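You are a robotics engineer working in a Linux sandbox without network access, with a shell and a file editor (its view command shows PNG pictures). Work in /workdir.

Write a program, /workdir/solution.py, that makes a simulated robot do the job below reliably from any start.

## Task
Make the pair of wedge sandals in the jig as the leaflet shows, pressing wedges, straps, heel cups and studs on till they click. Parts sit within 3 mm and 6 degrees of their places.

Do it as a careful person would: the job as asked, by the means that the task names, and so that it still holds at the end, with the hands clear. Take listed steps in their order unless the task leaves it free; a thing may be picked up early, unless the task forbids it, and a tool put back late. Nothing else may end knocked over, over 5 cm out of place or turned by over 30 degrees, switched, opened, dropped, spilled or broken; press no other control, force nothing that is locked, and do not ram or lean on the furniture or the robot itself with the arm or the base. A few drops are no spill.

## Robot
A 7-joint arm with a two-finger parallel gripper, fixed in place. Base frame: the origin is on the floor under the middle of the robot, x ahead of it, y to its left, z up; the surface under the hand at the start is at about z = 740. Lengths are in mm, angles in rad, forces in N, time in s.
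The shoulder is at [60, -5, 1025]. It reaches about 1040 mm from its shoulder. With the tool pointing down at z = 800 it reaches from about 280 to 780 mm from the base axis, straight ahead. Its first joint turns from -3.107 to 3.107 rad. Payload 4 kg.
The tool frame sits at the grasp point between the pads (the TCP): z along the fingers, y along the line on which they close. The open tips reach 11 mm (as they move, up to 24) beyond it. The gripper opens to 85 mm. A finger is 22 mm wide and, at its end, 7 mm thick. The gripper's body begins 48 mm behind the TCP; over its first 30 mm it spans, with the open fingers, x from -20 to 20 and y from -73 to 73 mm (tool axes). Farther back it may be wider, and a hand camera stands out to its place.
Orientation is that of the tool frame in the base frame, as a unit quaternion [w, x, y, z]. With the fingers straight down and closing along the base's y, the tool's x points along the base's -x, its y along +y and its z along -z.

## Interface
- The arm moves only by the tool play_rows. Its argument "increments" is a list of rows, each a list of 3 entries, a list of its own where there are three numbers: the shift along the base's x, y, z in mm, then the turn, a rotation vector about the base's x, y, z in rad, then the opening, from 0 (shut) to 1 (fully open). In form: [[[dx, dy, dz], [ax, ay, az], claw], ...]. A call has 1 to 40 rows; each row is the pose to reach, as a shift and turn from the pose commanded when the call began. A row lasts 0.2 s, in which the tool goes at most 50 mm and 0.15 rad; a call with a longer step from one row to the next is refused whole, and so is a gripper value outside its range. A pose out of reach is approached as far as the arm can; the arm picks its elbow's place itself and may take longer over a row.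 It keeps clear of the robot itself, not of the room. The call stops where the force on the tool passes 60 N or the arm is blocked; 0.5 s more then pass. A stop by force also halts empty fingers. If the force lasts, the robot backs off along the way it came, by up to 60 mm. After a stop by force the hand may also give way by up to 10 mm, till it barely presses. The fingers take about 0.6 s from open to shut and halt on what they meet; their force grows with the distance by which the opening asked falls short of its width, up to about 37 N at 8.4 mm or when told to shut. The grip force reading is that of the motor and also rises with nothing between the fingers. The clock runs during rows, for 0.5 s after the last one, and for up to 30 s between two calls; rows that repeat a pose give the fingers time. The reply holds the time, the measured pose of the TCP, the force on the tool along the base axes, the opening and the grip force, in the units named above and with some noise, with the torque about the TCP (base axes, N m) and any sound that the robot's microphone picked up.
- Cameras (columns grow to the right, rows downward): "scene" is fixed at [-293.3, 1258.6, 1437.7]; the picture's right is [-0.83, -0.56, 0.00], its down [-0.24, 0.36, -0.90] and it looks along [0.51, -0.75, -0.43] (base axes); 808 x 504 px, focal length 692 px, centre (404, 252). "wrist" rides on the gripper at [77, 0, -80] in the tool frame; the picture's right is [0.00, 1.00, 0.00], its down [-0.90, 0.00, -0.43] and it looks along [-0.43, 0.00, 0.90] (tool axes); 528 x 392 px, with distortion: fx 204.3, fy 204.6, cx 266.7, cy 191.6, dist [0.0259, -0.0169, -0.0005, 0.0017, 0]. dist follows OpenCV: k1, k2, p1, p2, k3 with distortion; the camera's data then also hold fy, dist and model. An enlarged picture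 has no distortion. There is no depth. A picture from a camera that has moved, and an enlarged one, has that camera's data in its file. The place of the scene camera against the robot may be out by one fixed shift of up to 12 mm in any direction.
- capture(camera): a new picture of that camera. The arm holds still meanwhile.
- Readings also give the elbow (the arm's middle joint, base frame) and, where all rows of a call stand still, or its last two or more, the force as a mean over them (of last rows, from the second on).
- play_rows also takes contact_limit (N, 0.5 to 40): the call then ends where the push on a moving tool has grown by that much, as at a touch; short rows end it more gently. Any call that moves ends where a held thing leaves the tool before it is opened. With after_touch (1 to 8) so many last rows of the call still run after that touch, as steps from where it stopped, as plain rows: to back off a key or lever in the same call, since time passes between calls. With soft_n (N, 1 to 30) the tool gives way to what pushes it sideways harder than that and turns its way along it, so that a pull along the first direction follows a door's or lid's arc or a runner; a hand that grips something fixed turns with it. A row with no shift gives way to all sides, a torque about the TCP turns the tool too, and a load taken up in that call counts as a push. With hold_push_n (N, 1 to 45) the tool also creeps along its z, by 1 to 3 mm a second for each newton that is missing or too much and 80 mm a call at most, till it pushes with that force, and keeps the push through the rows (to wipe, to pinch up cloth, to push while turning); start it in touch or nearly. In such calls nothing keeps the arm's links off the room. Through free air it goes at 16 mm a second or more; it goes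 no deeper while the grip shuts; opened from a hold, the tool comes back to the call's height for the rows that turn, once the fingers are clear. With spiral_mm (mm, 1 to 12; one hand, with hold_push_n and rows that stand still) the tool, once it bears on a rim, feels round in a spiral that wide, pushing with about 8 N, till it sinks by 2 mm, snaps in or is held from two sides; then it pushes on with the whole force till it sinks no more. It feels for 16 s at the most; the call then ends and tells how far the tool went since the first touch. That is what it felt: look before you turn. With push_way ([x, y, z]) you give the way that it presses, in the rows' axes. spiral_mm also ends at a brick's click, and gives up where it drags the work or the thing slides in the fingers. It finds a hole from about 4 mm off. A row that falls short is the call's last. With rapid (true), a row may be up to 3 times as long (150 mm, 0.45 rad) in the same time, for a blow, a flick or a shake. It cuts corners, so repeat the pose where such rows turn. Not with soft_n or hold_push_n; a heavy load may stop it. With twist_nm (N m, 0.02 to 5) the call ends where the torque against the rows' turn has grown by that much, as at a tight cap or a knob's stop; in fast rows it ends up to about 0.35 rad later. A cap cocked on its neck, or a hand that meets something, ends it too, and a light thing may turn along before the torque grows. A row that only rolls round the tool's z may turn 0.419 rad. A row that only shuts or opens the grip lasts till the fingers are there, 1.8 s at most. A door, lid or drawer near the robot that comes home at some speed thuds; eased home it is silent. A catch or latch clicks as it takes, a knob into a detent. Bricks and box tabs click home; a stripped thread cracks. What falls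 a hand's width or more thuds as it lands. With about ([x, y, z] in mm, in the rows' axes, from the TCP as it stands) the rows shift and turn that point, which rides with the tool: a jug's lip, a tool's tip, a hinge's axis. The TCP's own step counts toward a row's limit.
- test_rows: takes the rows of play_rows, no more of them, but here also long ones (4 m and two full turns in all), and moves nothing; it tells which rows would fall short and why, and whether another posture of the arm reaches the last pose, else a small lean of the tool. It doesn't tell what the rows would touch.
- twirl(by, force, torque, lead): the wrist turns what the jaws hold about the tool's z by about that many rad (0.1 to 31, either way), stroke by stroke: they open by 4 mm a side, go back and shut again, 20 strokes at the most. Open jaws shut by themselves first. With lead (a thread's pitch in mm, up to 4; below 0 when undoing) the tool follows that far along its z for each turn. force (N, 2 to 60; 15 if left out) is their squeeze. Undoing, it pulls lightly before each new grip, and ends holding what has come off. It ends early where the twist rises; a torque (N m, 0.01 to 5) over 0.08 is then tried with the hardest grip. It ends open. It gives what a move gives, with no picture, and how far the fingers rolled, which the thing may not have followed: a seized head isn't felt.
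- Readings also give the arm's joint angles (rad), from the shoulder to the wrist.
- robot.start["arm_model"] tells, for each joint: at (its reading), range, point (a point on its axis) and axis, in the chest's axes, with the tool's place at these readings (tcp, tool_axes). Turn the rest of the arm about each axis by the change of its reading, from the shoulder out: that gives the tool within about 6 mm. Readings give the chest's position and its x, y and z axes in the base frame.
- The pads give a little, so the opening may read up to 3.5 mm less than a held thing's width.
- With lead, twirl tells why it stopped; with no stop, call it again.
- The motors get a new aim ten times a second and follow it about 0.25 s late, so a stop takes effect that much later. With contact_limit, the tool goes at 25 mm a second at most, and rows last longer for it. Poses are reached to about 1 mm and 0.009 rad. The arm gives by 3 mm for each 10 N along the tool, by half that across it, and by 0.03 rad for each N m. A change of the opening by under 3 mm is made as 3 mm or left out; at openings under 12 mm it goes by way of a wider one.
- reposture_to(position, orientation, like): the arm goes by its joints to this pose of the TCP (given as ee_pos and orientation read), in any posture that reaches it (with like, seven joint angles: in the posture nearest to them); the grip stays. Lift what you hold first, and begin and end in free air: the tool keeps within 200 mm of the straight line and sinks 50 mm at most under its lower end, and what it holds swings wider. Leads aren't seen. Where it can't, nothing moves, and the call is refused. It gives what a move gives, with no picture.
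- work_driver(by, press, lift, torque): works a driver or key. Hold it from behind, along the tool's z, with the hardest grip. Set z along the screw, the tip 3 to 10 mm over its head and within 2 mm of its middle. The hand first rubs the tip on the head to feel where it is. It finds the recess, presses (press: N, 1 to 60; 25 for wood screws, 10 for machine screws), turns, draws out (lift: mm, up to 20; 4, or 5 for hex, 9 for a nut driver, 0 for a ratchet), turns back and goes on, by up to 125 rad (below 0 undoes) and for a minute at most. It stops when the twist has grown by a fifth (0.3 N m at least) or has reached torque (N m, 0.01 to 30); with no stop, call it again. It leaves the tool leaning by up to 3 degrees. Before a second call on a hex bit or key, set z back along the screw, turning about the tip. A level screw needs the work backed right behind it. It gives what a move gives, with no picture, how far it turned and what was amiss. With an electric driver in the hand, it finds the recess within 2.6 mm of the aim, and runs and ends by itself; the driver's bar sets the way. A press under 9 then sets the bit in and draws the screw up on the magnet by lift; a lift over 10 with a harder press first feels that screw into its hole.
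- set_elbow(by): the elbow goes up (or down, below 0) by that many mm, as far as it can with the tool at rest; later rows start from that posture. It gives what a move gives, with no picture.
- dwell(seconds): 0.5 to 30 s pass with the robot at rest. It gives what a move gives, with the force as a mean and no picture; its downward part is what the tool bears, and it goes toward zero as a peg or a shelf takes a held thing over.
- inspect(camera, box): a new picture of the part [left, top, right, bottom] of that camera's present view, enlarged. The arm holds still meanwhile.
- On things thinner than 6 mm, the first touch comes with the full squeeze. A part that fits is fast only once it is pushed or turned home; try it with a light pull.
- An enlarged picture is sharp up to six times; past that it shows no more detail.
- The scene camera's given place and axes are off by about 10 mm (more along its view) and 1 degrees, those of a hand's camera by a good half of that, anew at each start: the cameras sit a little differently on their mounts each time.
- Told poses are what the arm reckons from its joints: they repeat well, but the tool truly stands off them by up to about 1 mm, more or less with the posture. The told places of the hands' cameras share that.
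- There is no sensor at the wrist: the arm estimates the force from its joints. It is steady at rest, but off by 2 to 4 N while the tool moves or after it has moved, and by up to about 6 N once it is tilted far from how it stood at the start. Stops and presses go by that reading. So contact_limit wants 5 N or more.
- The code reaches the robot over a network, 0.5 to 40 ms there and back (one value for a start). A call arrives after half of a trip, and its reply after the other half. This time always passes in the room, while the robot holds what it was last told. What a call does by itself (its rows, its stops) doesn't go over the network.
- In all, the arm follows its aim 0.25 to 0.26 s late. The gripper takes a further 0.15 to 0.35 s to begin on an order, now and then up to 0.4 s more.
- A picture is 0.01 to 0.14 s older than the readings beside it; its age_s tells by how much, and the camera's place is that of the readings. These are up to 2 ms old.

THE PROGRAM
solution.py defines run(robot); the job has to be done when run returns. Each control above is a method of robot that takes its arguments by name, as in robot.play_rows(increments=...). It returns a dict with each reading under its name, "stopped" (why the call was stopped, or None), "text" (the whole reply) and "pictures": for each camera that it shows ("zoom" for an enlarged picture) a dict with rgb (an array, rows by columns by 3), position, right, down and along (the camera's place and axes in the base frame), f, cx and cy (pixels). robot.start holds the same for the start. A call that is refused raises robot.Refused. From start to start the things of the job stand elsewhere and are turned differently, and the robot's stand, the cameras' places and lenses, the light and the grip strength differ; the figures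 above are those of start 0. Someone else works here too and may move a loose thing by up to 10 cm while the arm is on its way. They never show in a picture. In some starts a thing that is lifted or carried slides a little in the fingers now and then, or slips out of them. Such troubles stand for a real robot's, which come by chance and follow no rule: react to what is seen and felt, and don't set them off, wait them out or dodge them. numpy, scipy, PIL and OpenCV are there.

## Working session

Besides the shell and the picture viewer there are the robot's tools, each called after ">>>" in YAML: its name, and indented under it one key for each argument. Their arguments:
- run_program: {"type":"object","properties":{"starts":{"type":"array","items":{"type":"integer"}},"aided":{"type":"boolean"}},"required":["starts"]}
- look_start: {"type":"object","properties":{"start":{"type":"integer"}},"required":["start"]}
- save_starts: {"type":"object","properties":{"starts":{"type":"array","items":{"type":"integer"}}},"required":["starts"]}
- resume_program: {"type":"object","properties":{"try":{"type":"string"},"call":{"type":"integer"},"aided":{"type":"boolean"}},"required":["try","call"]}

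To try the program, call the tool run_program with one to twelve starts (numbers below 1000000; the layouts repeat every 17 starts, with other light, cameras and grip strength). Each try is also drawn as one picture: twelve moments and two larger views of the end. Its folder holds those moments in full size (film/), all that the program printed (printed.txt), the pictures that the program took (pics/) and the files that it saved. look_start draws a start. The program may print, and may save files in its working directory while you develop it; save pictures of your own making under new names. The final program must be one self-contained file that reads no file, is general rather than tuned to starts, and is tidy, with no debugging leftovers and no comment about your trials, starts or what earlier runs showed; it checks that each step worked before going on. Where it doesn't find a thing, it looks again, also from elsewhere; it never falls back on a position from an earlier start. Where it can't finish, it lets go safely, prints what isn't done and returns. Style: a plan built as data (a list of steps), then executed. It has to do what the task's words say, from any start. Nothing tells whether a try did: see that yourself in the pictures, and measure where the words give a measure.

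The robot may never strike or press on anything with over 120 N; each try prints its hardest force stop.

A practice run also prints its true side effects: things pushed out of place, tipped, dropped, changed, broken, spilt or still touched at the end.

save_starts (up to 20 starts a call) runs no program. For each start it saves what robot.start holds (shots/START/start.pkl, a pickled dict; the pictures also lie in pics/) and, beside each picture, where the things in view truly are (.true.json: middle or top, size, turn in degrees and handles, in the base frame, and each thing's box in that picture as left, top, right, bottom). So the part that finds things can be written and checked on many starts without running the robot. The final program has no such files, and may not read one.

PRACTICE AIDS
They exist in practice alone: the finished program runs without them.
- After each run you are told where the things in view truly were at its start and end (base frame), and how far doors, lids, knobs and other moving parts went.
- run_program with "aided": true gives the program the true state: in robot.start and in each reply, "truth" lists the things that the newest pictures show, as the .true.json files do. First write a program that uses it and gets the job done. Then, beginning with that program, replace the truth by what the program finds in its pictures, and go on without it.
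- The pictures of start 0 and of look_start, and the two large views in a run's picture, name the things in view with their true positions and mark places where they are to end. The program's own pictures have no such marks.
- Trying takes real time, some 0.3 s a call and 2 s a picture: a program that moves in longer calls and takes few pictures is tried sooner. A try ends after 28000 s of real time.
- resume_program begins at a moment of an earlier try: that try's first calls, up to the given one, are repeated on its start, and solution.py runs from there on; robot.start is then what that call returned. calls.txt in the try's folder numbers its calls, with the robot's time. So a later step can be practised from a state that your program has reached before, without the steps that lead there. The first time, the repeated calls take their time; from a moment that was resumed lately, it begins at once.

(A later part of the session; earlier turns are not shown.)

```bash
cd /workdir; wc -l src/*.py; ls runs | tail -5
```

```text
   94 src/a_geometry.py
  116 src/b_mesh.py
  311 src/c_parts.py
  270 src/d_vision.py
  248 src/e_scene.py
  224 src/f_arm.py
  160 src/g_planner.py
  429 src/h_job.py
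 1852 total
031_start2
031_start3
031_start4
031_start5
032_start2
```

```bash
cd /workdir; cat src/a_geometry.py src/b_mesh.py src/c_parts.py
```

```text
"""Makes the pair of wedge sandals in the jig, in the order of the leaflet.

Every part is a small 3D model that is fitted to the edges in enlarged pictures of the
wrist camera. Lengths are in mm, angles in rad, poses are 4 x 4 matrices in the base frame.
"""
from contextlib import suppress
from copy import copy
from functools import cache
from typing import NamedTuple

import cv2
import numpy as np
from scipy import ndimage
from scipy.optimize import least_squares
from scipy.spatial import cKDTree
from scipy.spatial.transform import Rotation, Slerp

# ------------------------------------------------------------------------------ geometry

UP = np.array([0.0, 0.0, 1.0])


def unit(v):
    v = np.asarray(v, float)
    return v / np.maximum(np.linalg.norm(v, axis=-1, keepdims=True), 1e-12)


def wrap(angle):
    return (angle + np.pi) % (2 * np.pi) - np.pi


def frame(rotation=None, position=(0, 0, 0)):
    pose = np.eye(4)
    if rotation is not None:
        pose[:3, :3] = rotation
    pose[:3, 3] = position
    return pose


def shift(x=0.0, y=0.0, z=0.0):
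    return frame(None, (x, y, z))


def turn(x=0.0, y=0.0, z=0.0):
    return frame(cv2.Rodrigues(np.array([x, y, z], float))[0])


def nudge(step):
    """The pose for a shift (first three numbers) and a rotation vector (last three)."""
    return shift(*step[:3]) @ turn(*step[3:])


def inverse(pose):
    return frame(pose[:3, :3].T, -pose[:3, :3].T @ pose[:3, 3])


def apply(pose, points):
    return np.asarray(points, float) @ pose[:3, :3].T + pose[:3, 3]


def rotation_vector(pose):
    return Rotation.from_matrix(pose[:3, :3]).as_rotvec()


def difference(a, b):
    """Distance and angle between two poses."""
    return np.linalg.norm(a[:3, 3] - b[:3, 3]), np.linalg.norm(rotation_vector(inverse(a) @ b))


def close(a, b, distance, angle):
    return bool(np.less(difference(a, b), (distance, angle)).all())


def between(a, b, share):
    step = inverse(a) @ b
    return a @ nudge(share * np.r_[step[:3, 3], rotation_vector(step)])


def heading(pose):
    return np.arctan2(pose[1, 0], pose[0, 0])


def align(a, b):
    """The shortest turn that takes direction a to direction b."""
    axis = np.cross(unit(a) + [1e-9, 0, 0], unit(b))
    return turn(*unit(axis) * np.arctan2(np.linalg.norm(axis), unit(a) @ unit(b)))


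def directions(count):
    """Directions spread evenly over all sides."""
    z, angle = np.linspace(-1, 1, count), 2.4 * np.arange(count)
    return np.c_[np.sqrt(1 - z ** 2) * np.cos(angle), np.sqrt(1 - z ** 2) * np.sin(angle), z]


# -------------------------------------------------------------------------------- meshes


def area_normal(ring):
    return unit(np.cross(ring, np.roll(ring, -1, 0)).sum(0))


def cap(ring):
    """Triangles that fill a nearly flat polygon, cut off ear by ear."""
    normal, left, triangles = area_normal(ring), np.array(ring), []
    while len(left) > 2:
        corners = np.stack([np.roll(left, 1, 0), left, np.roll(left, -1, 0)], 1)
        inward = np.cross(normal, np.roll(corners, -1, 1) - corners)
        depth = inward @ left.T - (inward * corners).sum(2)[..., None]
        bulging = (inward[:, 0] * (corners[:, 2] - corners[:, 1])).sum(1) > 1e-9
        blocked = ~bulging | (depth > 1e-9).all(1).any(1)
        ear = np.argmin(np.linalg.norm(corners[:, 0] - corners[:, 2], axis=1) + 1e4 * blocked)
        triangles.append(corners[ear])
        left = np.delete(left, ear, 0)
    return np.array(triangles)


class Mesh:
    """Triangles, and edges as (start, end, normal of one face, normal of the other)."""

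    def __init__(self, triangles, edges):
        self.triangles, self.edges = triangles, edges

    def __add__(self, other):
        return Mesh(np.vstack([self.triangles, other.triangles]),
                    np.vstack([self.edges, other.edges]))

    def moved(self, pose):
        """The mesh under any affine map, mirrors and shears included."""
        triangles = apply(pose, self.triangles)
        normals = unit(self.edges[:, 2:] @ np.linalg.inv(pose[:3, :3]))
        return Mesh(triangles if np.linalg.det(pose) > 0 else triangles[:, ::-1],
                    np.concatenate([apply(pose, self.edges[:, :2]), normals], 1))

    def without_edges(self):
        return Mesh(self.triangles, self.edges[:0])


def joined(meshes):
    return sum(meshes[1:], meshes[0])


def loft(rings):
    """The solid through closed rings of equally many points."""
    rings = np.array(rings, float)
    if area_normal(rings[0]) @ (rings[1] - rings[0]).mean(0) < 0:
        rings = rings[:, ::-1]
    ahead = np.roll(rings, -1, 1)
    a, b, c, d = rings[:-1], ahead[:-1], ahead[1:], rings[1:]
    sides = unit(np.cross(c - a, d - b))
    ends = np.array([-area_normal(rings[0]), area_normal(rings[-1])])[:, None] + 0 * sides[:1]
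    bands = np.concatenate([ends[:1], sides, ends[1:]])
    around = np.stack([rings, ahead, bands[:-1], bands[1:]], 2)
    along = np.stack([a, d, np.roll(sides, 1, 1), sides], 2)
    walls = np.stack([np.stack([a, b, c], 2), np.stack([a, c, d], 2)]).reshape(-1, 3, 3)
    return Mesh(np.vstack([walls, cap(rings[0][::-1]), cap(rings[-1])]),
                np.vstack([around.reshape(-1, 4, 3), along.reshape(-1, 4, 3)]))


def level(outline, z):
    return np.c_[outline, np.zeros(len(outline)) + z]


def inset(outline, by):
    """A counter-clockwise outline with its corners drawn in."""
    along = unit(np.roll(outline, -1, 0) - outline)
    after = np.c_[-along[:, 1], along[:, 0]]
    before = np.roll(after, 1, 0)
    mitre = (before + after) / np.maximum(1 + (before * after).sum(1), 0.5)[:, None]
    return outline + mitre * np.reshape(by, (-1, 1))


def prism(outline, bottom, top, bevel=0.0):
    rings = [level(outline, bottom), level(outline, top - bevel)]
    return loft(rings + ([level(inset(outline, bevel), top)] if np.any(bevel) else []))


def circle(radius, sides=20):
    angle = np.arange(sides) * 2 * np.pi / sides
    return np.c_[np.cos(angle), np.sin(angle)] * radius


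def rectangle(x0, x1, y0, y1):
    return np.array([[x0, y0], [x1, y0], [x1, y1], [x0, y1]], float)


def lathe(profile, sides=20):
    return loft([level(circle(radius, sides), z) for radius, z in profile])


def marking(outline, z):
    """A closed line on a level face: a print, or the rim of a hole."""
    ring = level(outline, z)
    up = np.tile(UP, (len(ring), 1))
    return Mesh(np.zeros((0, 3, 3)), np.stack([ring, np.roll(ring, -1, 0), up, 0 * up], 1))


def arch(span, height, rise, width, thickness, bevel):
    """A band that stands on two legs at z = 0, spans x and is wide along y."""
    angle = np.linspace(0, np.pi, 21)
    a, b = (span - thickness) / 2, rise - thickness / 2
    path = np.c_[a * np.cos(angle), 0 * angle, height - rise + b * np.sin(angle)]
    outward = unit(np.c_[b * np.cos(angle), 0 * angle, a * np.sin(angle)])
    path = np.vstack([[a, 0, 0], path, [-a, 0, 0]])
    outward = np.vstack([outward[0], outward, outward[-1]])
    t, w = thickness / 2, width / 2
    half = np.array([[t, bevel - w], [t, w - bevel], [t - bevel, w], [bevel - t, w]])
    section = np.vstack([half, -half]) if bevel else rectangle(-t, t, -w, w)
    return loft(path[:, None] + outward[:, None] * section[:, :1] + section[:, 1:] * [0, 1, 0])



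# --------------------------------------------------------------------------------- parts
# Frame of the left sandal: x to its right, y to the toe, z up. The right one is its mirror.

MIRROR = np.diag([-1.0, 1, 1, 1])
SIDES = {"left": np.eye(4), "right": MIRROR}
SOLE = np.array([
    1.1, -116.0, 6.4, -114.8, 11.5, -112.8, 16.3, -109.8, 20.5, -105.7, 23.4, -101.1, 25.1,
    -95.9, 26.6, -89.4, 27.5, -82.3, 27.2, -73.8, 26.2, -62.4, 24.7, -49.1, 22.5, -36.5, 21.1,
    -27.3, 21.0, -18.7, 21.9, -9.0, 23.4, 1.5, 24.9, 9.3, 28.5, 17.3, 33.4, 27.9, 35.9, 36.5,
    38.4, 46.6, 39.9, 55.7, 40.4, 65.0, 40.3, 74.8, 39.3, 83.2, 37.4, 90.4, 34.7, 97.5, 31.8,
    103.2, 28.0, 108.2, 22.8, 112.1, 17.8, 114.5, 12.7, 116.1, 8.0, 116.0, 2.9, 115.2, -3.1,
    112.7, -9.5, 109.2, -15.7, 104.6, -21.6, 99.2, -26.6, 92.9, -30.8, 86.3, -34.0, 79.2, -36.9,
    70.7, -39.2, 61.7, -40.3, 54.0, -40.4, 45.8, -39.4, 35.1, -38.2, 24.2, -35.5, 11.9, -33.4,
    -0.4, -31.8, -12.5, -31.3, -22.1, -31.2, -37.4, -31.2, -51.8, -31.5, -67.2, -31.9, -79.4,
    -31.3, -87.5, -29.7, -94.8, -27.8, -100.8, -24.7, -105.8, -20.3, -110.0, -15.0, -113.3,
    -9.9, -115.1, -4.1, -116.0]).reshape(-1, 2)
SOLE_PINS = (-2.65, -61.9), (-1.84, 35.9)
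SOLE_IN_JIG = shift(x=-57.75)
JIG_PINS = ((-59.9, -120.5), (-92.1, -94.85), (-27.6, -94.85), (-91.8, 89.8), (-15.25, 89.8),
            (-47.9, 120.4))
JIG_THICKNESS = 10.2
NOTCHES = (((-44.33, -23.42, 17.66), (3.6, 22.46, 20.88), (57.43, 80.37, 34.16)),
           ((-44.33, -23.42, -26.85), (3.6, 22.46, -30.21), (45.51, 68.36, -32.84)))
NOTCH_FLOOR, HEEL_LEDGE = 7.52, 25.62
HEEL_CENTRE, HEEL_RADIUS, HEEL_END = (-2.15, -86.84), 23.54, -75.86
TOE_SKEW = 0.171
RACK_TABS = ((-135.5, 8.1), (-135.5, -20), (-64.6, 20.1), (-64.6, -7.8), (-22.6, 12), (-22.6, -12),
             (32.3, 12), (32.3, -12), (75.7, 13), (75.7, -13), (124.1, 13), (124.1, -13))


def jig_mesh():
    pins = [lathe([(4, 0), (4, 3.83), (1.9, 7.16)], 12).moved(shift(*at)) for at in JIG_PINS]
    clamp = prism(rectangle(-143, -121.2, -59, -39), -JIG_THICKNESS, 0).without_edges()
    half = joined([marking(SOLE, 0).moved(SOLE_IN_JIG), clamp] + pins)
    letter = np.array([[-75, 34.1], [-43.6, 34.1], [-43.6, 41], [-66.1, 41], [-66.1, 76.1], [-75, 76.1]])
    board = prism(rectangle(-121.14, 121.14, -129.24, 128.9), -JIG_THICKNESS, 0)
    return board + half + half.moved(MIRROR) + marking(letter, 0)


def outsole_mesh():
    pin = lathe([(3.5, 8), (3.5, 22), (1.45, 25)], 16)
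    return joined([prism(SOLE, 0.6, 8, 0.8)] + [pin.moved(shift(*at)) for at in SOLE_PINS])


def midsole_mesh():
    return joined([prism(SOLE, 0.6, 9, 0.8)] + [marking(circle(3.78) + at, 9) for at in SOLE_PINS])


def wedge_mesh():
    """A base plate, a ledge for the heel cup and the notched, sloping body."""
    toe = np.argmax(SOLE[:, 1])
    flanks = SOLE[:toe + 1], np.vstack([SOLE[:1], SOLE[:toe - 1:-1]])
    rims, ledges = [], []
    for flank, notches in zip(flanks, NOTCHES):
        def edge(y):
            return np.interp(y, flank[:, 1], flank[:, 0]), y, 1
        rim, last = [edge(HEEL_END)], HEEL_END
        for start, end, wall in notches:
            rim += [(x, y, 1) for x, y in flank if last + 2 < y < start - 2]
            rim += [edge(start), (wall, start, 0), (wall, end, 0), edge(end)]
            last = end
        rims.append(rim + [(x, y, 1) for x, y in flank if y > last + 2])
        ledges.append([(x, y) for x, y in flank if y < HEEL_END - 2] + [edge(HEEL_END + 1)[:2]])
    arc = -circle(HEEL_RADIUS, 28)[:15] + HEEL_CENTRE
    core = level(np.vstack([[arc[0, 0], HEEL_END], arc, [arc[-1, 0], HEEL_END]]), 0)
    plan = np.vstack([core, rims[0], rims[1][-2::-1]])
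    outline, bevel = plan[:, :2], 1.22 * plan[:, 2]
    fall = np.clip((outline[:, 1] + 70.04) / 114.48, 0, 1)
    top = 35.64 - 18.08 * fall ** 2 * (3 - 2 * fall)
    face = inset(outline, bevel)
    corner = (bevel > 0) & (np.roll(bevel, 1) * np.roll(bevel, -1) == 0)
    face[corner] = outline[corner] - np.sign(outline[corner]) * [1.22, 0]
    body = loft([level(outline, 0.76), level(outline, top - bevel - 0.01), level(face, top)])
    ledge = inset(np.array(ledges[1][:0:-1] + ledges[0]), 0.08)
    return body + prism(inset(SOLE, 0.08), 0.8, NOTCH_FLOOR) + prism(ledge, 3, HEEL_LEDGE)


def toe_strap_mesh():
    skew = np.eye(4)
    skew[1, 0] = TOE_SKEW
    post = lathe([(2.33, 44), (2.33, 62.25), (0.95, 64.2)], 16)
    collar = lathe([(7.94, 43.1), (7.94, 44.75)])
    return arch(75.4, 43.6, 31.7, 22.05, 3.75, 0.5).moved(skew) + collar + post


def heel_cup_mesh():
    return arch(55.6, 37.7, 27.75, 41.9, 3.84, 0.5).moved(shift(0, 9.95, 20.95) @ turn(x=np.pi / 2))


def flower_mesh(petals, at, length, width, waist, top, hub, hub_top):
    oval = circle(1, 14) * [width, length]
    petal = loft([level(oval * size + [0, at], z) for size, z in ((0.78, 0), (1, waist), (0.8, top))])
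    ring = joined([petal.moved(turn(z=2 * np.pi * k / petals)) for k in range(petals)])
    return ring + prism(circle(hub, 24), 0, hub_top) + marking(circle(2.93), hub_top)


def stud_mesh():
    return lathe([(7.45, 0), (7.45, 8.82), (5.83, 11.79), (3, 12.8)], 24)


def rack_mesh():
    tabs = [prism(rectangle(-6.9, 6.9, -1.7, 1.7) + at, 4.1, 13) for at in RACK_TABS]
    return joined([prism(rectangle(-151.65, 151.65, -26.8, 26.8), 0, 4.1)] + tabs)


def slab(x0, x1, y0, y1, height):
    """A box in small facets, so that a camera close by still sees most of them whole."""
    corners = rectangle(x0, x1, y0, y1)
    outline = np.vstack([np.linspace(a, b, 5)[:-1] for a, b in zip(corners, np.roll(corners, -1, 0))])
    return loft([level(outline, z) for z in np.linspace(0, height, 5)])


def leaflet_mesh():
    foot = prism(rectangle(-180, 180, 10, 150), 0, 3).without_edges()
    return slab(-210, 210, 0, 4, 298).moved(shift(z=9.1) @ turn(x=-0.54)) + foot


def cloud(mesh):
    """Points on the surface, about a millimetre apart."""
    random = np.random.default_rng(0)
    a, b, c = mesh.triangles.transpose(1, 0, 2)
    area = np.linalg.norm(np.cross(b - a, c - a), axis=1)
    chosen = random.choice(len(a), min(int(area.sum() / 2), 100000), p=area / area.sum())
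    faces = (random.dirichlet([1, 1, 1], len(chosen))[..., None] * mesh.triangles[chosen]).sum(1)
    start, along = mesh.edges[:, 0], mesh.edges[:, 1] - mesh.edges[:, 0]
    count = np.ceil(np.linalg.norm(along, axis=1) / 1.5).astype(int)
    share = np.concatenate([np.arange(n) / n for n in count if n])[:, None]
    return np.vstack([faces, np.repeat(start, count, 0) + np.repeat(along, count, 0) * share])


def thinned(points, spacing):
    cells = np.floor(points / spacing) @ 4096.0 ** np.arange(points.shape[1])
    return points[np.unique(cells, return_index=True)[1]]


class Pinch(NamedTuple):
    """The pads close along `axis` on what lies within `reach` of `point`, `depth` from their tips."""
    point: tuple
    axis: tuple
    reach: float
    depth: float
    price: float = 0.0
    to_seat: bool = True


class Press(NamedTuple):
    """The fingertips, this far open along the thing's x, bear down on both sides of `point`."""
    point: tuple
    opening: float = 0.0


class Kind:
    """A sort of thing.

    turns: in how many turns about its z it looks the same. downs: which of its directions
    may point down when it is laid out or set down; falls: and which else after a fall.
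    pinches: the ways to hold it. press: the way to push it home. seat_lean: how far the
    fingers may lean while they put it on the sandal. give: by what share of its width a
    soft thing is squeezed.
    """

    def __init__(self, name, mesh, colour, turns=1, downs=(-UP,), falls=(), pinches=(), press=None,
                 seat_lean=0.3, give=0.0):
        self.name, self.mesh, self.colour = name, mesh, colour
        self.downs, self.lies = unit(downs), unit([*downs, *falls])
        self.pinches, self.press, self.seat_lean, self.give = pinches, press, seat_lean, give
        self.symmetries = [turn(z=2 * np.pi * k / turns) for k in range(turns)]
        self.points = cloud(mesh)
        self.corners = np.unique(mesh.triangles.reshape(-1, 3).round(3), axis=0)
        self.centre = (self.corners.min(0) + self.corners.max(0)) / 2
        if turns > 1:
            self.centre[:2] = 0
        self.radius = np.linalg.norm(self.corners - self.centre, axis=1).max()
        self.solid, self.tiny = self.radius > 100, self.radius < 12
        self.area = min(4 * len(thinned(apply(align(down, -UP), self.points)[:, :2], 2))
                        for down in self.downs)

    def offset(self, seat, pose):
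        """How far it is off its seat: at its centre, in height at any point, or by its turn."""
        error = inverse(seat) @ pose
        spin = 0 if len(self.symmetries) > 2 else abs(heading(error))
        return max(np.linalg.norm(apply(error, self.centre) - self.centre), 35 * spin,
                   abs(apply(error, self.corners) - self.corners)[:, 2].max())

    def outline(self, pose, margin):
        """Points round it at this pose, with a margin."""
        return apply(pose, self.centre + (self.corners - self.centre) * (1 + margin / self.radius))

    def squeezed(self, tool, share):
        """Its shape when a tool at this pose in its frame has pressed it to a share of its width."""
        kind = copy(self)
        kind.mesh = self.mesh.moved(tool @ np.diag([1, share, 1, 1]) @ inverse(tool))
        return kind

    def standing(self, rotation, spot):
        """The pose with this rotation, its centre over the spot and its lowest point as high."""
        x, y, _ = apply(rotation, self.centre)
        return shift(*spot - np.array([x, y, apply(rotation, self.corners)[:, 2].min()])) @ rotation

    def resting(self, pose, floor):
        """The pose of rest on the floor that is nearest to this one."""
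        downs = np.vstack([apply(pose @ s, self.lies) - pose[:3, 3] for s in self.symmetries])
        rotation = align(downs[np.argmin(downs[:, 2])], -UP) @ frame(pose[:3, :3])
        return self.standing(rotation, [*apply(pose, self.centre)[:2], floor])


def sole_pinches(z, depth):
    places = (-20, 0), (-34, 1), (-8, 1.5), (-52, 2), (-70, 4), (62, 5)
    return [Pinch((0, y, z), (1, 0, 0), 50, depth, price) for y, price in places]


def wall_pinches(span, height, rise, skew=0.0):
    """Pinches on the wall of an arch, all along it."""
    a, b, angle = span / 2 - 2, rise - 2, np.linspace(0, np.pi, 13)
    spots = [(a * np.cos(t), height - rise + b * np.sin(t), b * np.cos(t), a * np.sin(t)) for t in angle]
    spots += [(x, z, x, 0) for x in (a, -a) for z in np.arange(8, height - rise - 4, 14)]
    return [Pinch((x, skew * x, z), (dx, 0, dz), 9, 4, 2.5, False) for x, z, dx, dz in spots]


def strap(name, colour, span, height, rise, width, thickness, grips):
    pinches = [Pinch((0, 0, z), (1, 0, 0), 50, 4, price) for z, price in grips]
    return Kind(name, arch(span, height, rise, width, thickness, 0.5), colour, 2, (-UP, (0, -1, 0)),
                pinches=pinches + wall_pinches(span, height, rise), press=Press((0, 0, height)), seat_lean=0.15)


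def toe_strap(name, mirror):
    """Its legs are too short to hold in the notches, so it goes to its seat by its crown."""
    skew = TOE_SKEW * mirror[0, 0]
    legs = [Pinch((0, 0, z), (1, 0, 0), 50, 4, price, False) for z, price in ((12.5, 0), (14.5, 2))]
    crown = [Pinch((0, 0, 41.7), (-skew, 1, 0), 30, 7)]
    return Kind(name, toe_strap_mesh().moved(mirror), "red", 2, (-UP, (skew, -1, 0)),
                pinches=legs + crown + wall_pinches(75.4, 43.6, 31.7, skew), press=Press((0, 0, 44.6), 9), seat_lean=0.15)


def flower(name, colour, petals, *shape):
    pinches = [Pinch((0, 0, shape[3]), (*axis, 0), 30, 2.6, 1.5 * (petals % 2 == k % 2 == 0))
               for k, axis in enumerate(circle(1, 2 * petals)[:petals, ::-1])]
    press = Press((0, 0, shape[-1]), 9)
    return Kind(name, flower_mesh(petals, *shape), colour, petals, pinches=pinches, press=press)


def heel_cup():
    upright = shift(0, 9.95, 34) @ turn(x=np.pi / 2)
    walls = [p._replace(point=apply(upright, p.point), axis=upright[:3, :3] @ p.axis, depth=12)
             for p in wall_pinches(55.6, 37.7, 27.75)]
    across = [Pinch((0, 2, 26), (1, 0, 0), 50, 8), Pinch((0, 2, 34), (1, 0, 0), 50, 5, 1)]
    return Kind("heel cup", heel_cup_mesh(), "brown", falls=[(0, 1, 0)], pinches=across + walls,
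                press=Press((0, -2, 41.9), 44), seat_lean=0.15, give=0.11)


def catalogue():
    kinds = [
        Kind("jig", jig_mesh(), "wood"),
        Kind("leaflet", leaflet_mesh(), "pale"),
        Kind("box", slab(-159, 159, -97, 97, 110), "pale", 2),
        strap("narrow strap", "pale", 59.7, 58.7, 31.87, 18.07, 3.86, ((22, 0), (13, 1))),
        strap("instep strap", "brown", 53.15, 79.7, 31.87, 19.96, 3.8, ((38, 0), (24, 1), (10, 2))),
        heel_cup(),
        flower("large flower", "pink", 7, 14.69, 8.31, 6.93, 3.25, 5.8, 9.63, 6.79),
        flower("small flower", "pale", 6, 9.94, 5.63, 4.71, 2.56, 5.12, 6.53, 6.12),
        Kind("stud", stud_mesh(), "brass", 12, falls=[(1, 0, 0)], press=Press((0, 0, 12.8)),
             pinches=[Pinch((0, 0, 6), (*axis, 0), 20, 3.5) for axis in circle(1, 12)[:6]]),
    ]
    for side, mirror in SIDES.items():
        kinds += [
            Kind(f"{side} rack", rack_mesh().moved(mirror), "wood"),
            Kind(f"{side} outsole", outsole_mesh().moved(mirror), "black",
                 pinches=sole_pinches(5, 3), press=Press((0, -13, 8)), give=0.48),
            Kind(f"{side} midsole", midsole_mesh().moved(mirror), "pale",
                 pinches=sole_pinches(5, 3.2), press=Press((0, -13, 9)), give=0.22),
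            Kind(f"{side} wedge", wedge_mesh().moved(mirror), "wood",
                 pinches=sole_pinches(12, 8), press=Press((0, -2, 26.6))),
            toe_strap(f"{side} toe strap", mirror),
        ]
    return {kind.name: kind for kind in kinds}


KINDS = catalogue()
FURNITURE = [KINDS["leaflet"], KINDS["box"]]
LOOSE_KINDS = [kind for kind in KINDS.values() if kind.pinches or "rack" in kind.name]


class Step(NamedTuple):
    """A part goes to its seat, which is given in the frame of the part `base` that is there already.

    entry: how high over the seat it meets the pins or notches that guide it.
    """
    title: str
    kind: Kind
    base: Kind
    seat: np.ndarray
    entry: float
    clicks: bool


LEAFLET = (
    ("{} outsole", "jig", SOLE_IN_JIG[:3, 3], 7.2, False),
    ("{} midsole", "{} outsole", (0, 0, 8), 17, False),
    ("{} wedge", "{} midsole", (0, 0, 9), 8, True),
    ("{} toe strap", "{} wedge", (0.66, 62.92, NOTCH_FLOOR), 10.1, True),
    ("narrow strap", "{} wedge", (-4.67, 13.03, NOTCH_FLOOR), 15.3, True),
    ("instep strap", "{} wedge", (-4.6, -33.88, NOTCH_FLOOR), 24.8, True),
    ("heel cup", "{} wedge", (*HEEL_CENTRE, HEEL_LEDGE), 10, True),
    ("large flower", "{} toe strap", (0, 0, 44.75), 19.5, False),
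    ("small flower", "{} toe strap", (0, 0, 51.54), 12.7, False),
    ("stud", "{} toe strap", (0, 0, 59.7), 4.6, True),
)
PLAN = [Step(f"{side} {name.removeprefix('{} ')}", KINDS[name.format(side)], KINDS[base.format(side)],
             mirror @ shift(*seat) @ mirror, entry, clicks)
        for name, base, seat, entry, clicks in LEAFLET for side, mirror in SIDES.items()]
```

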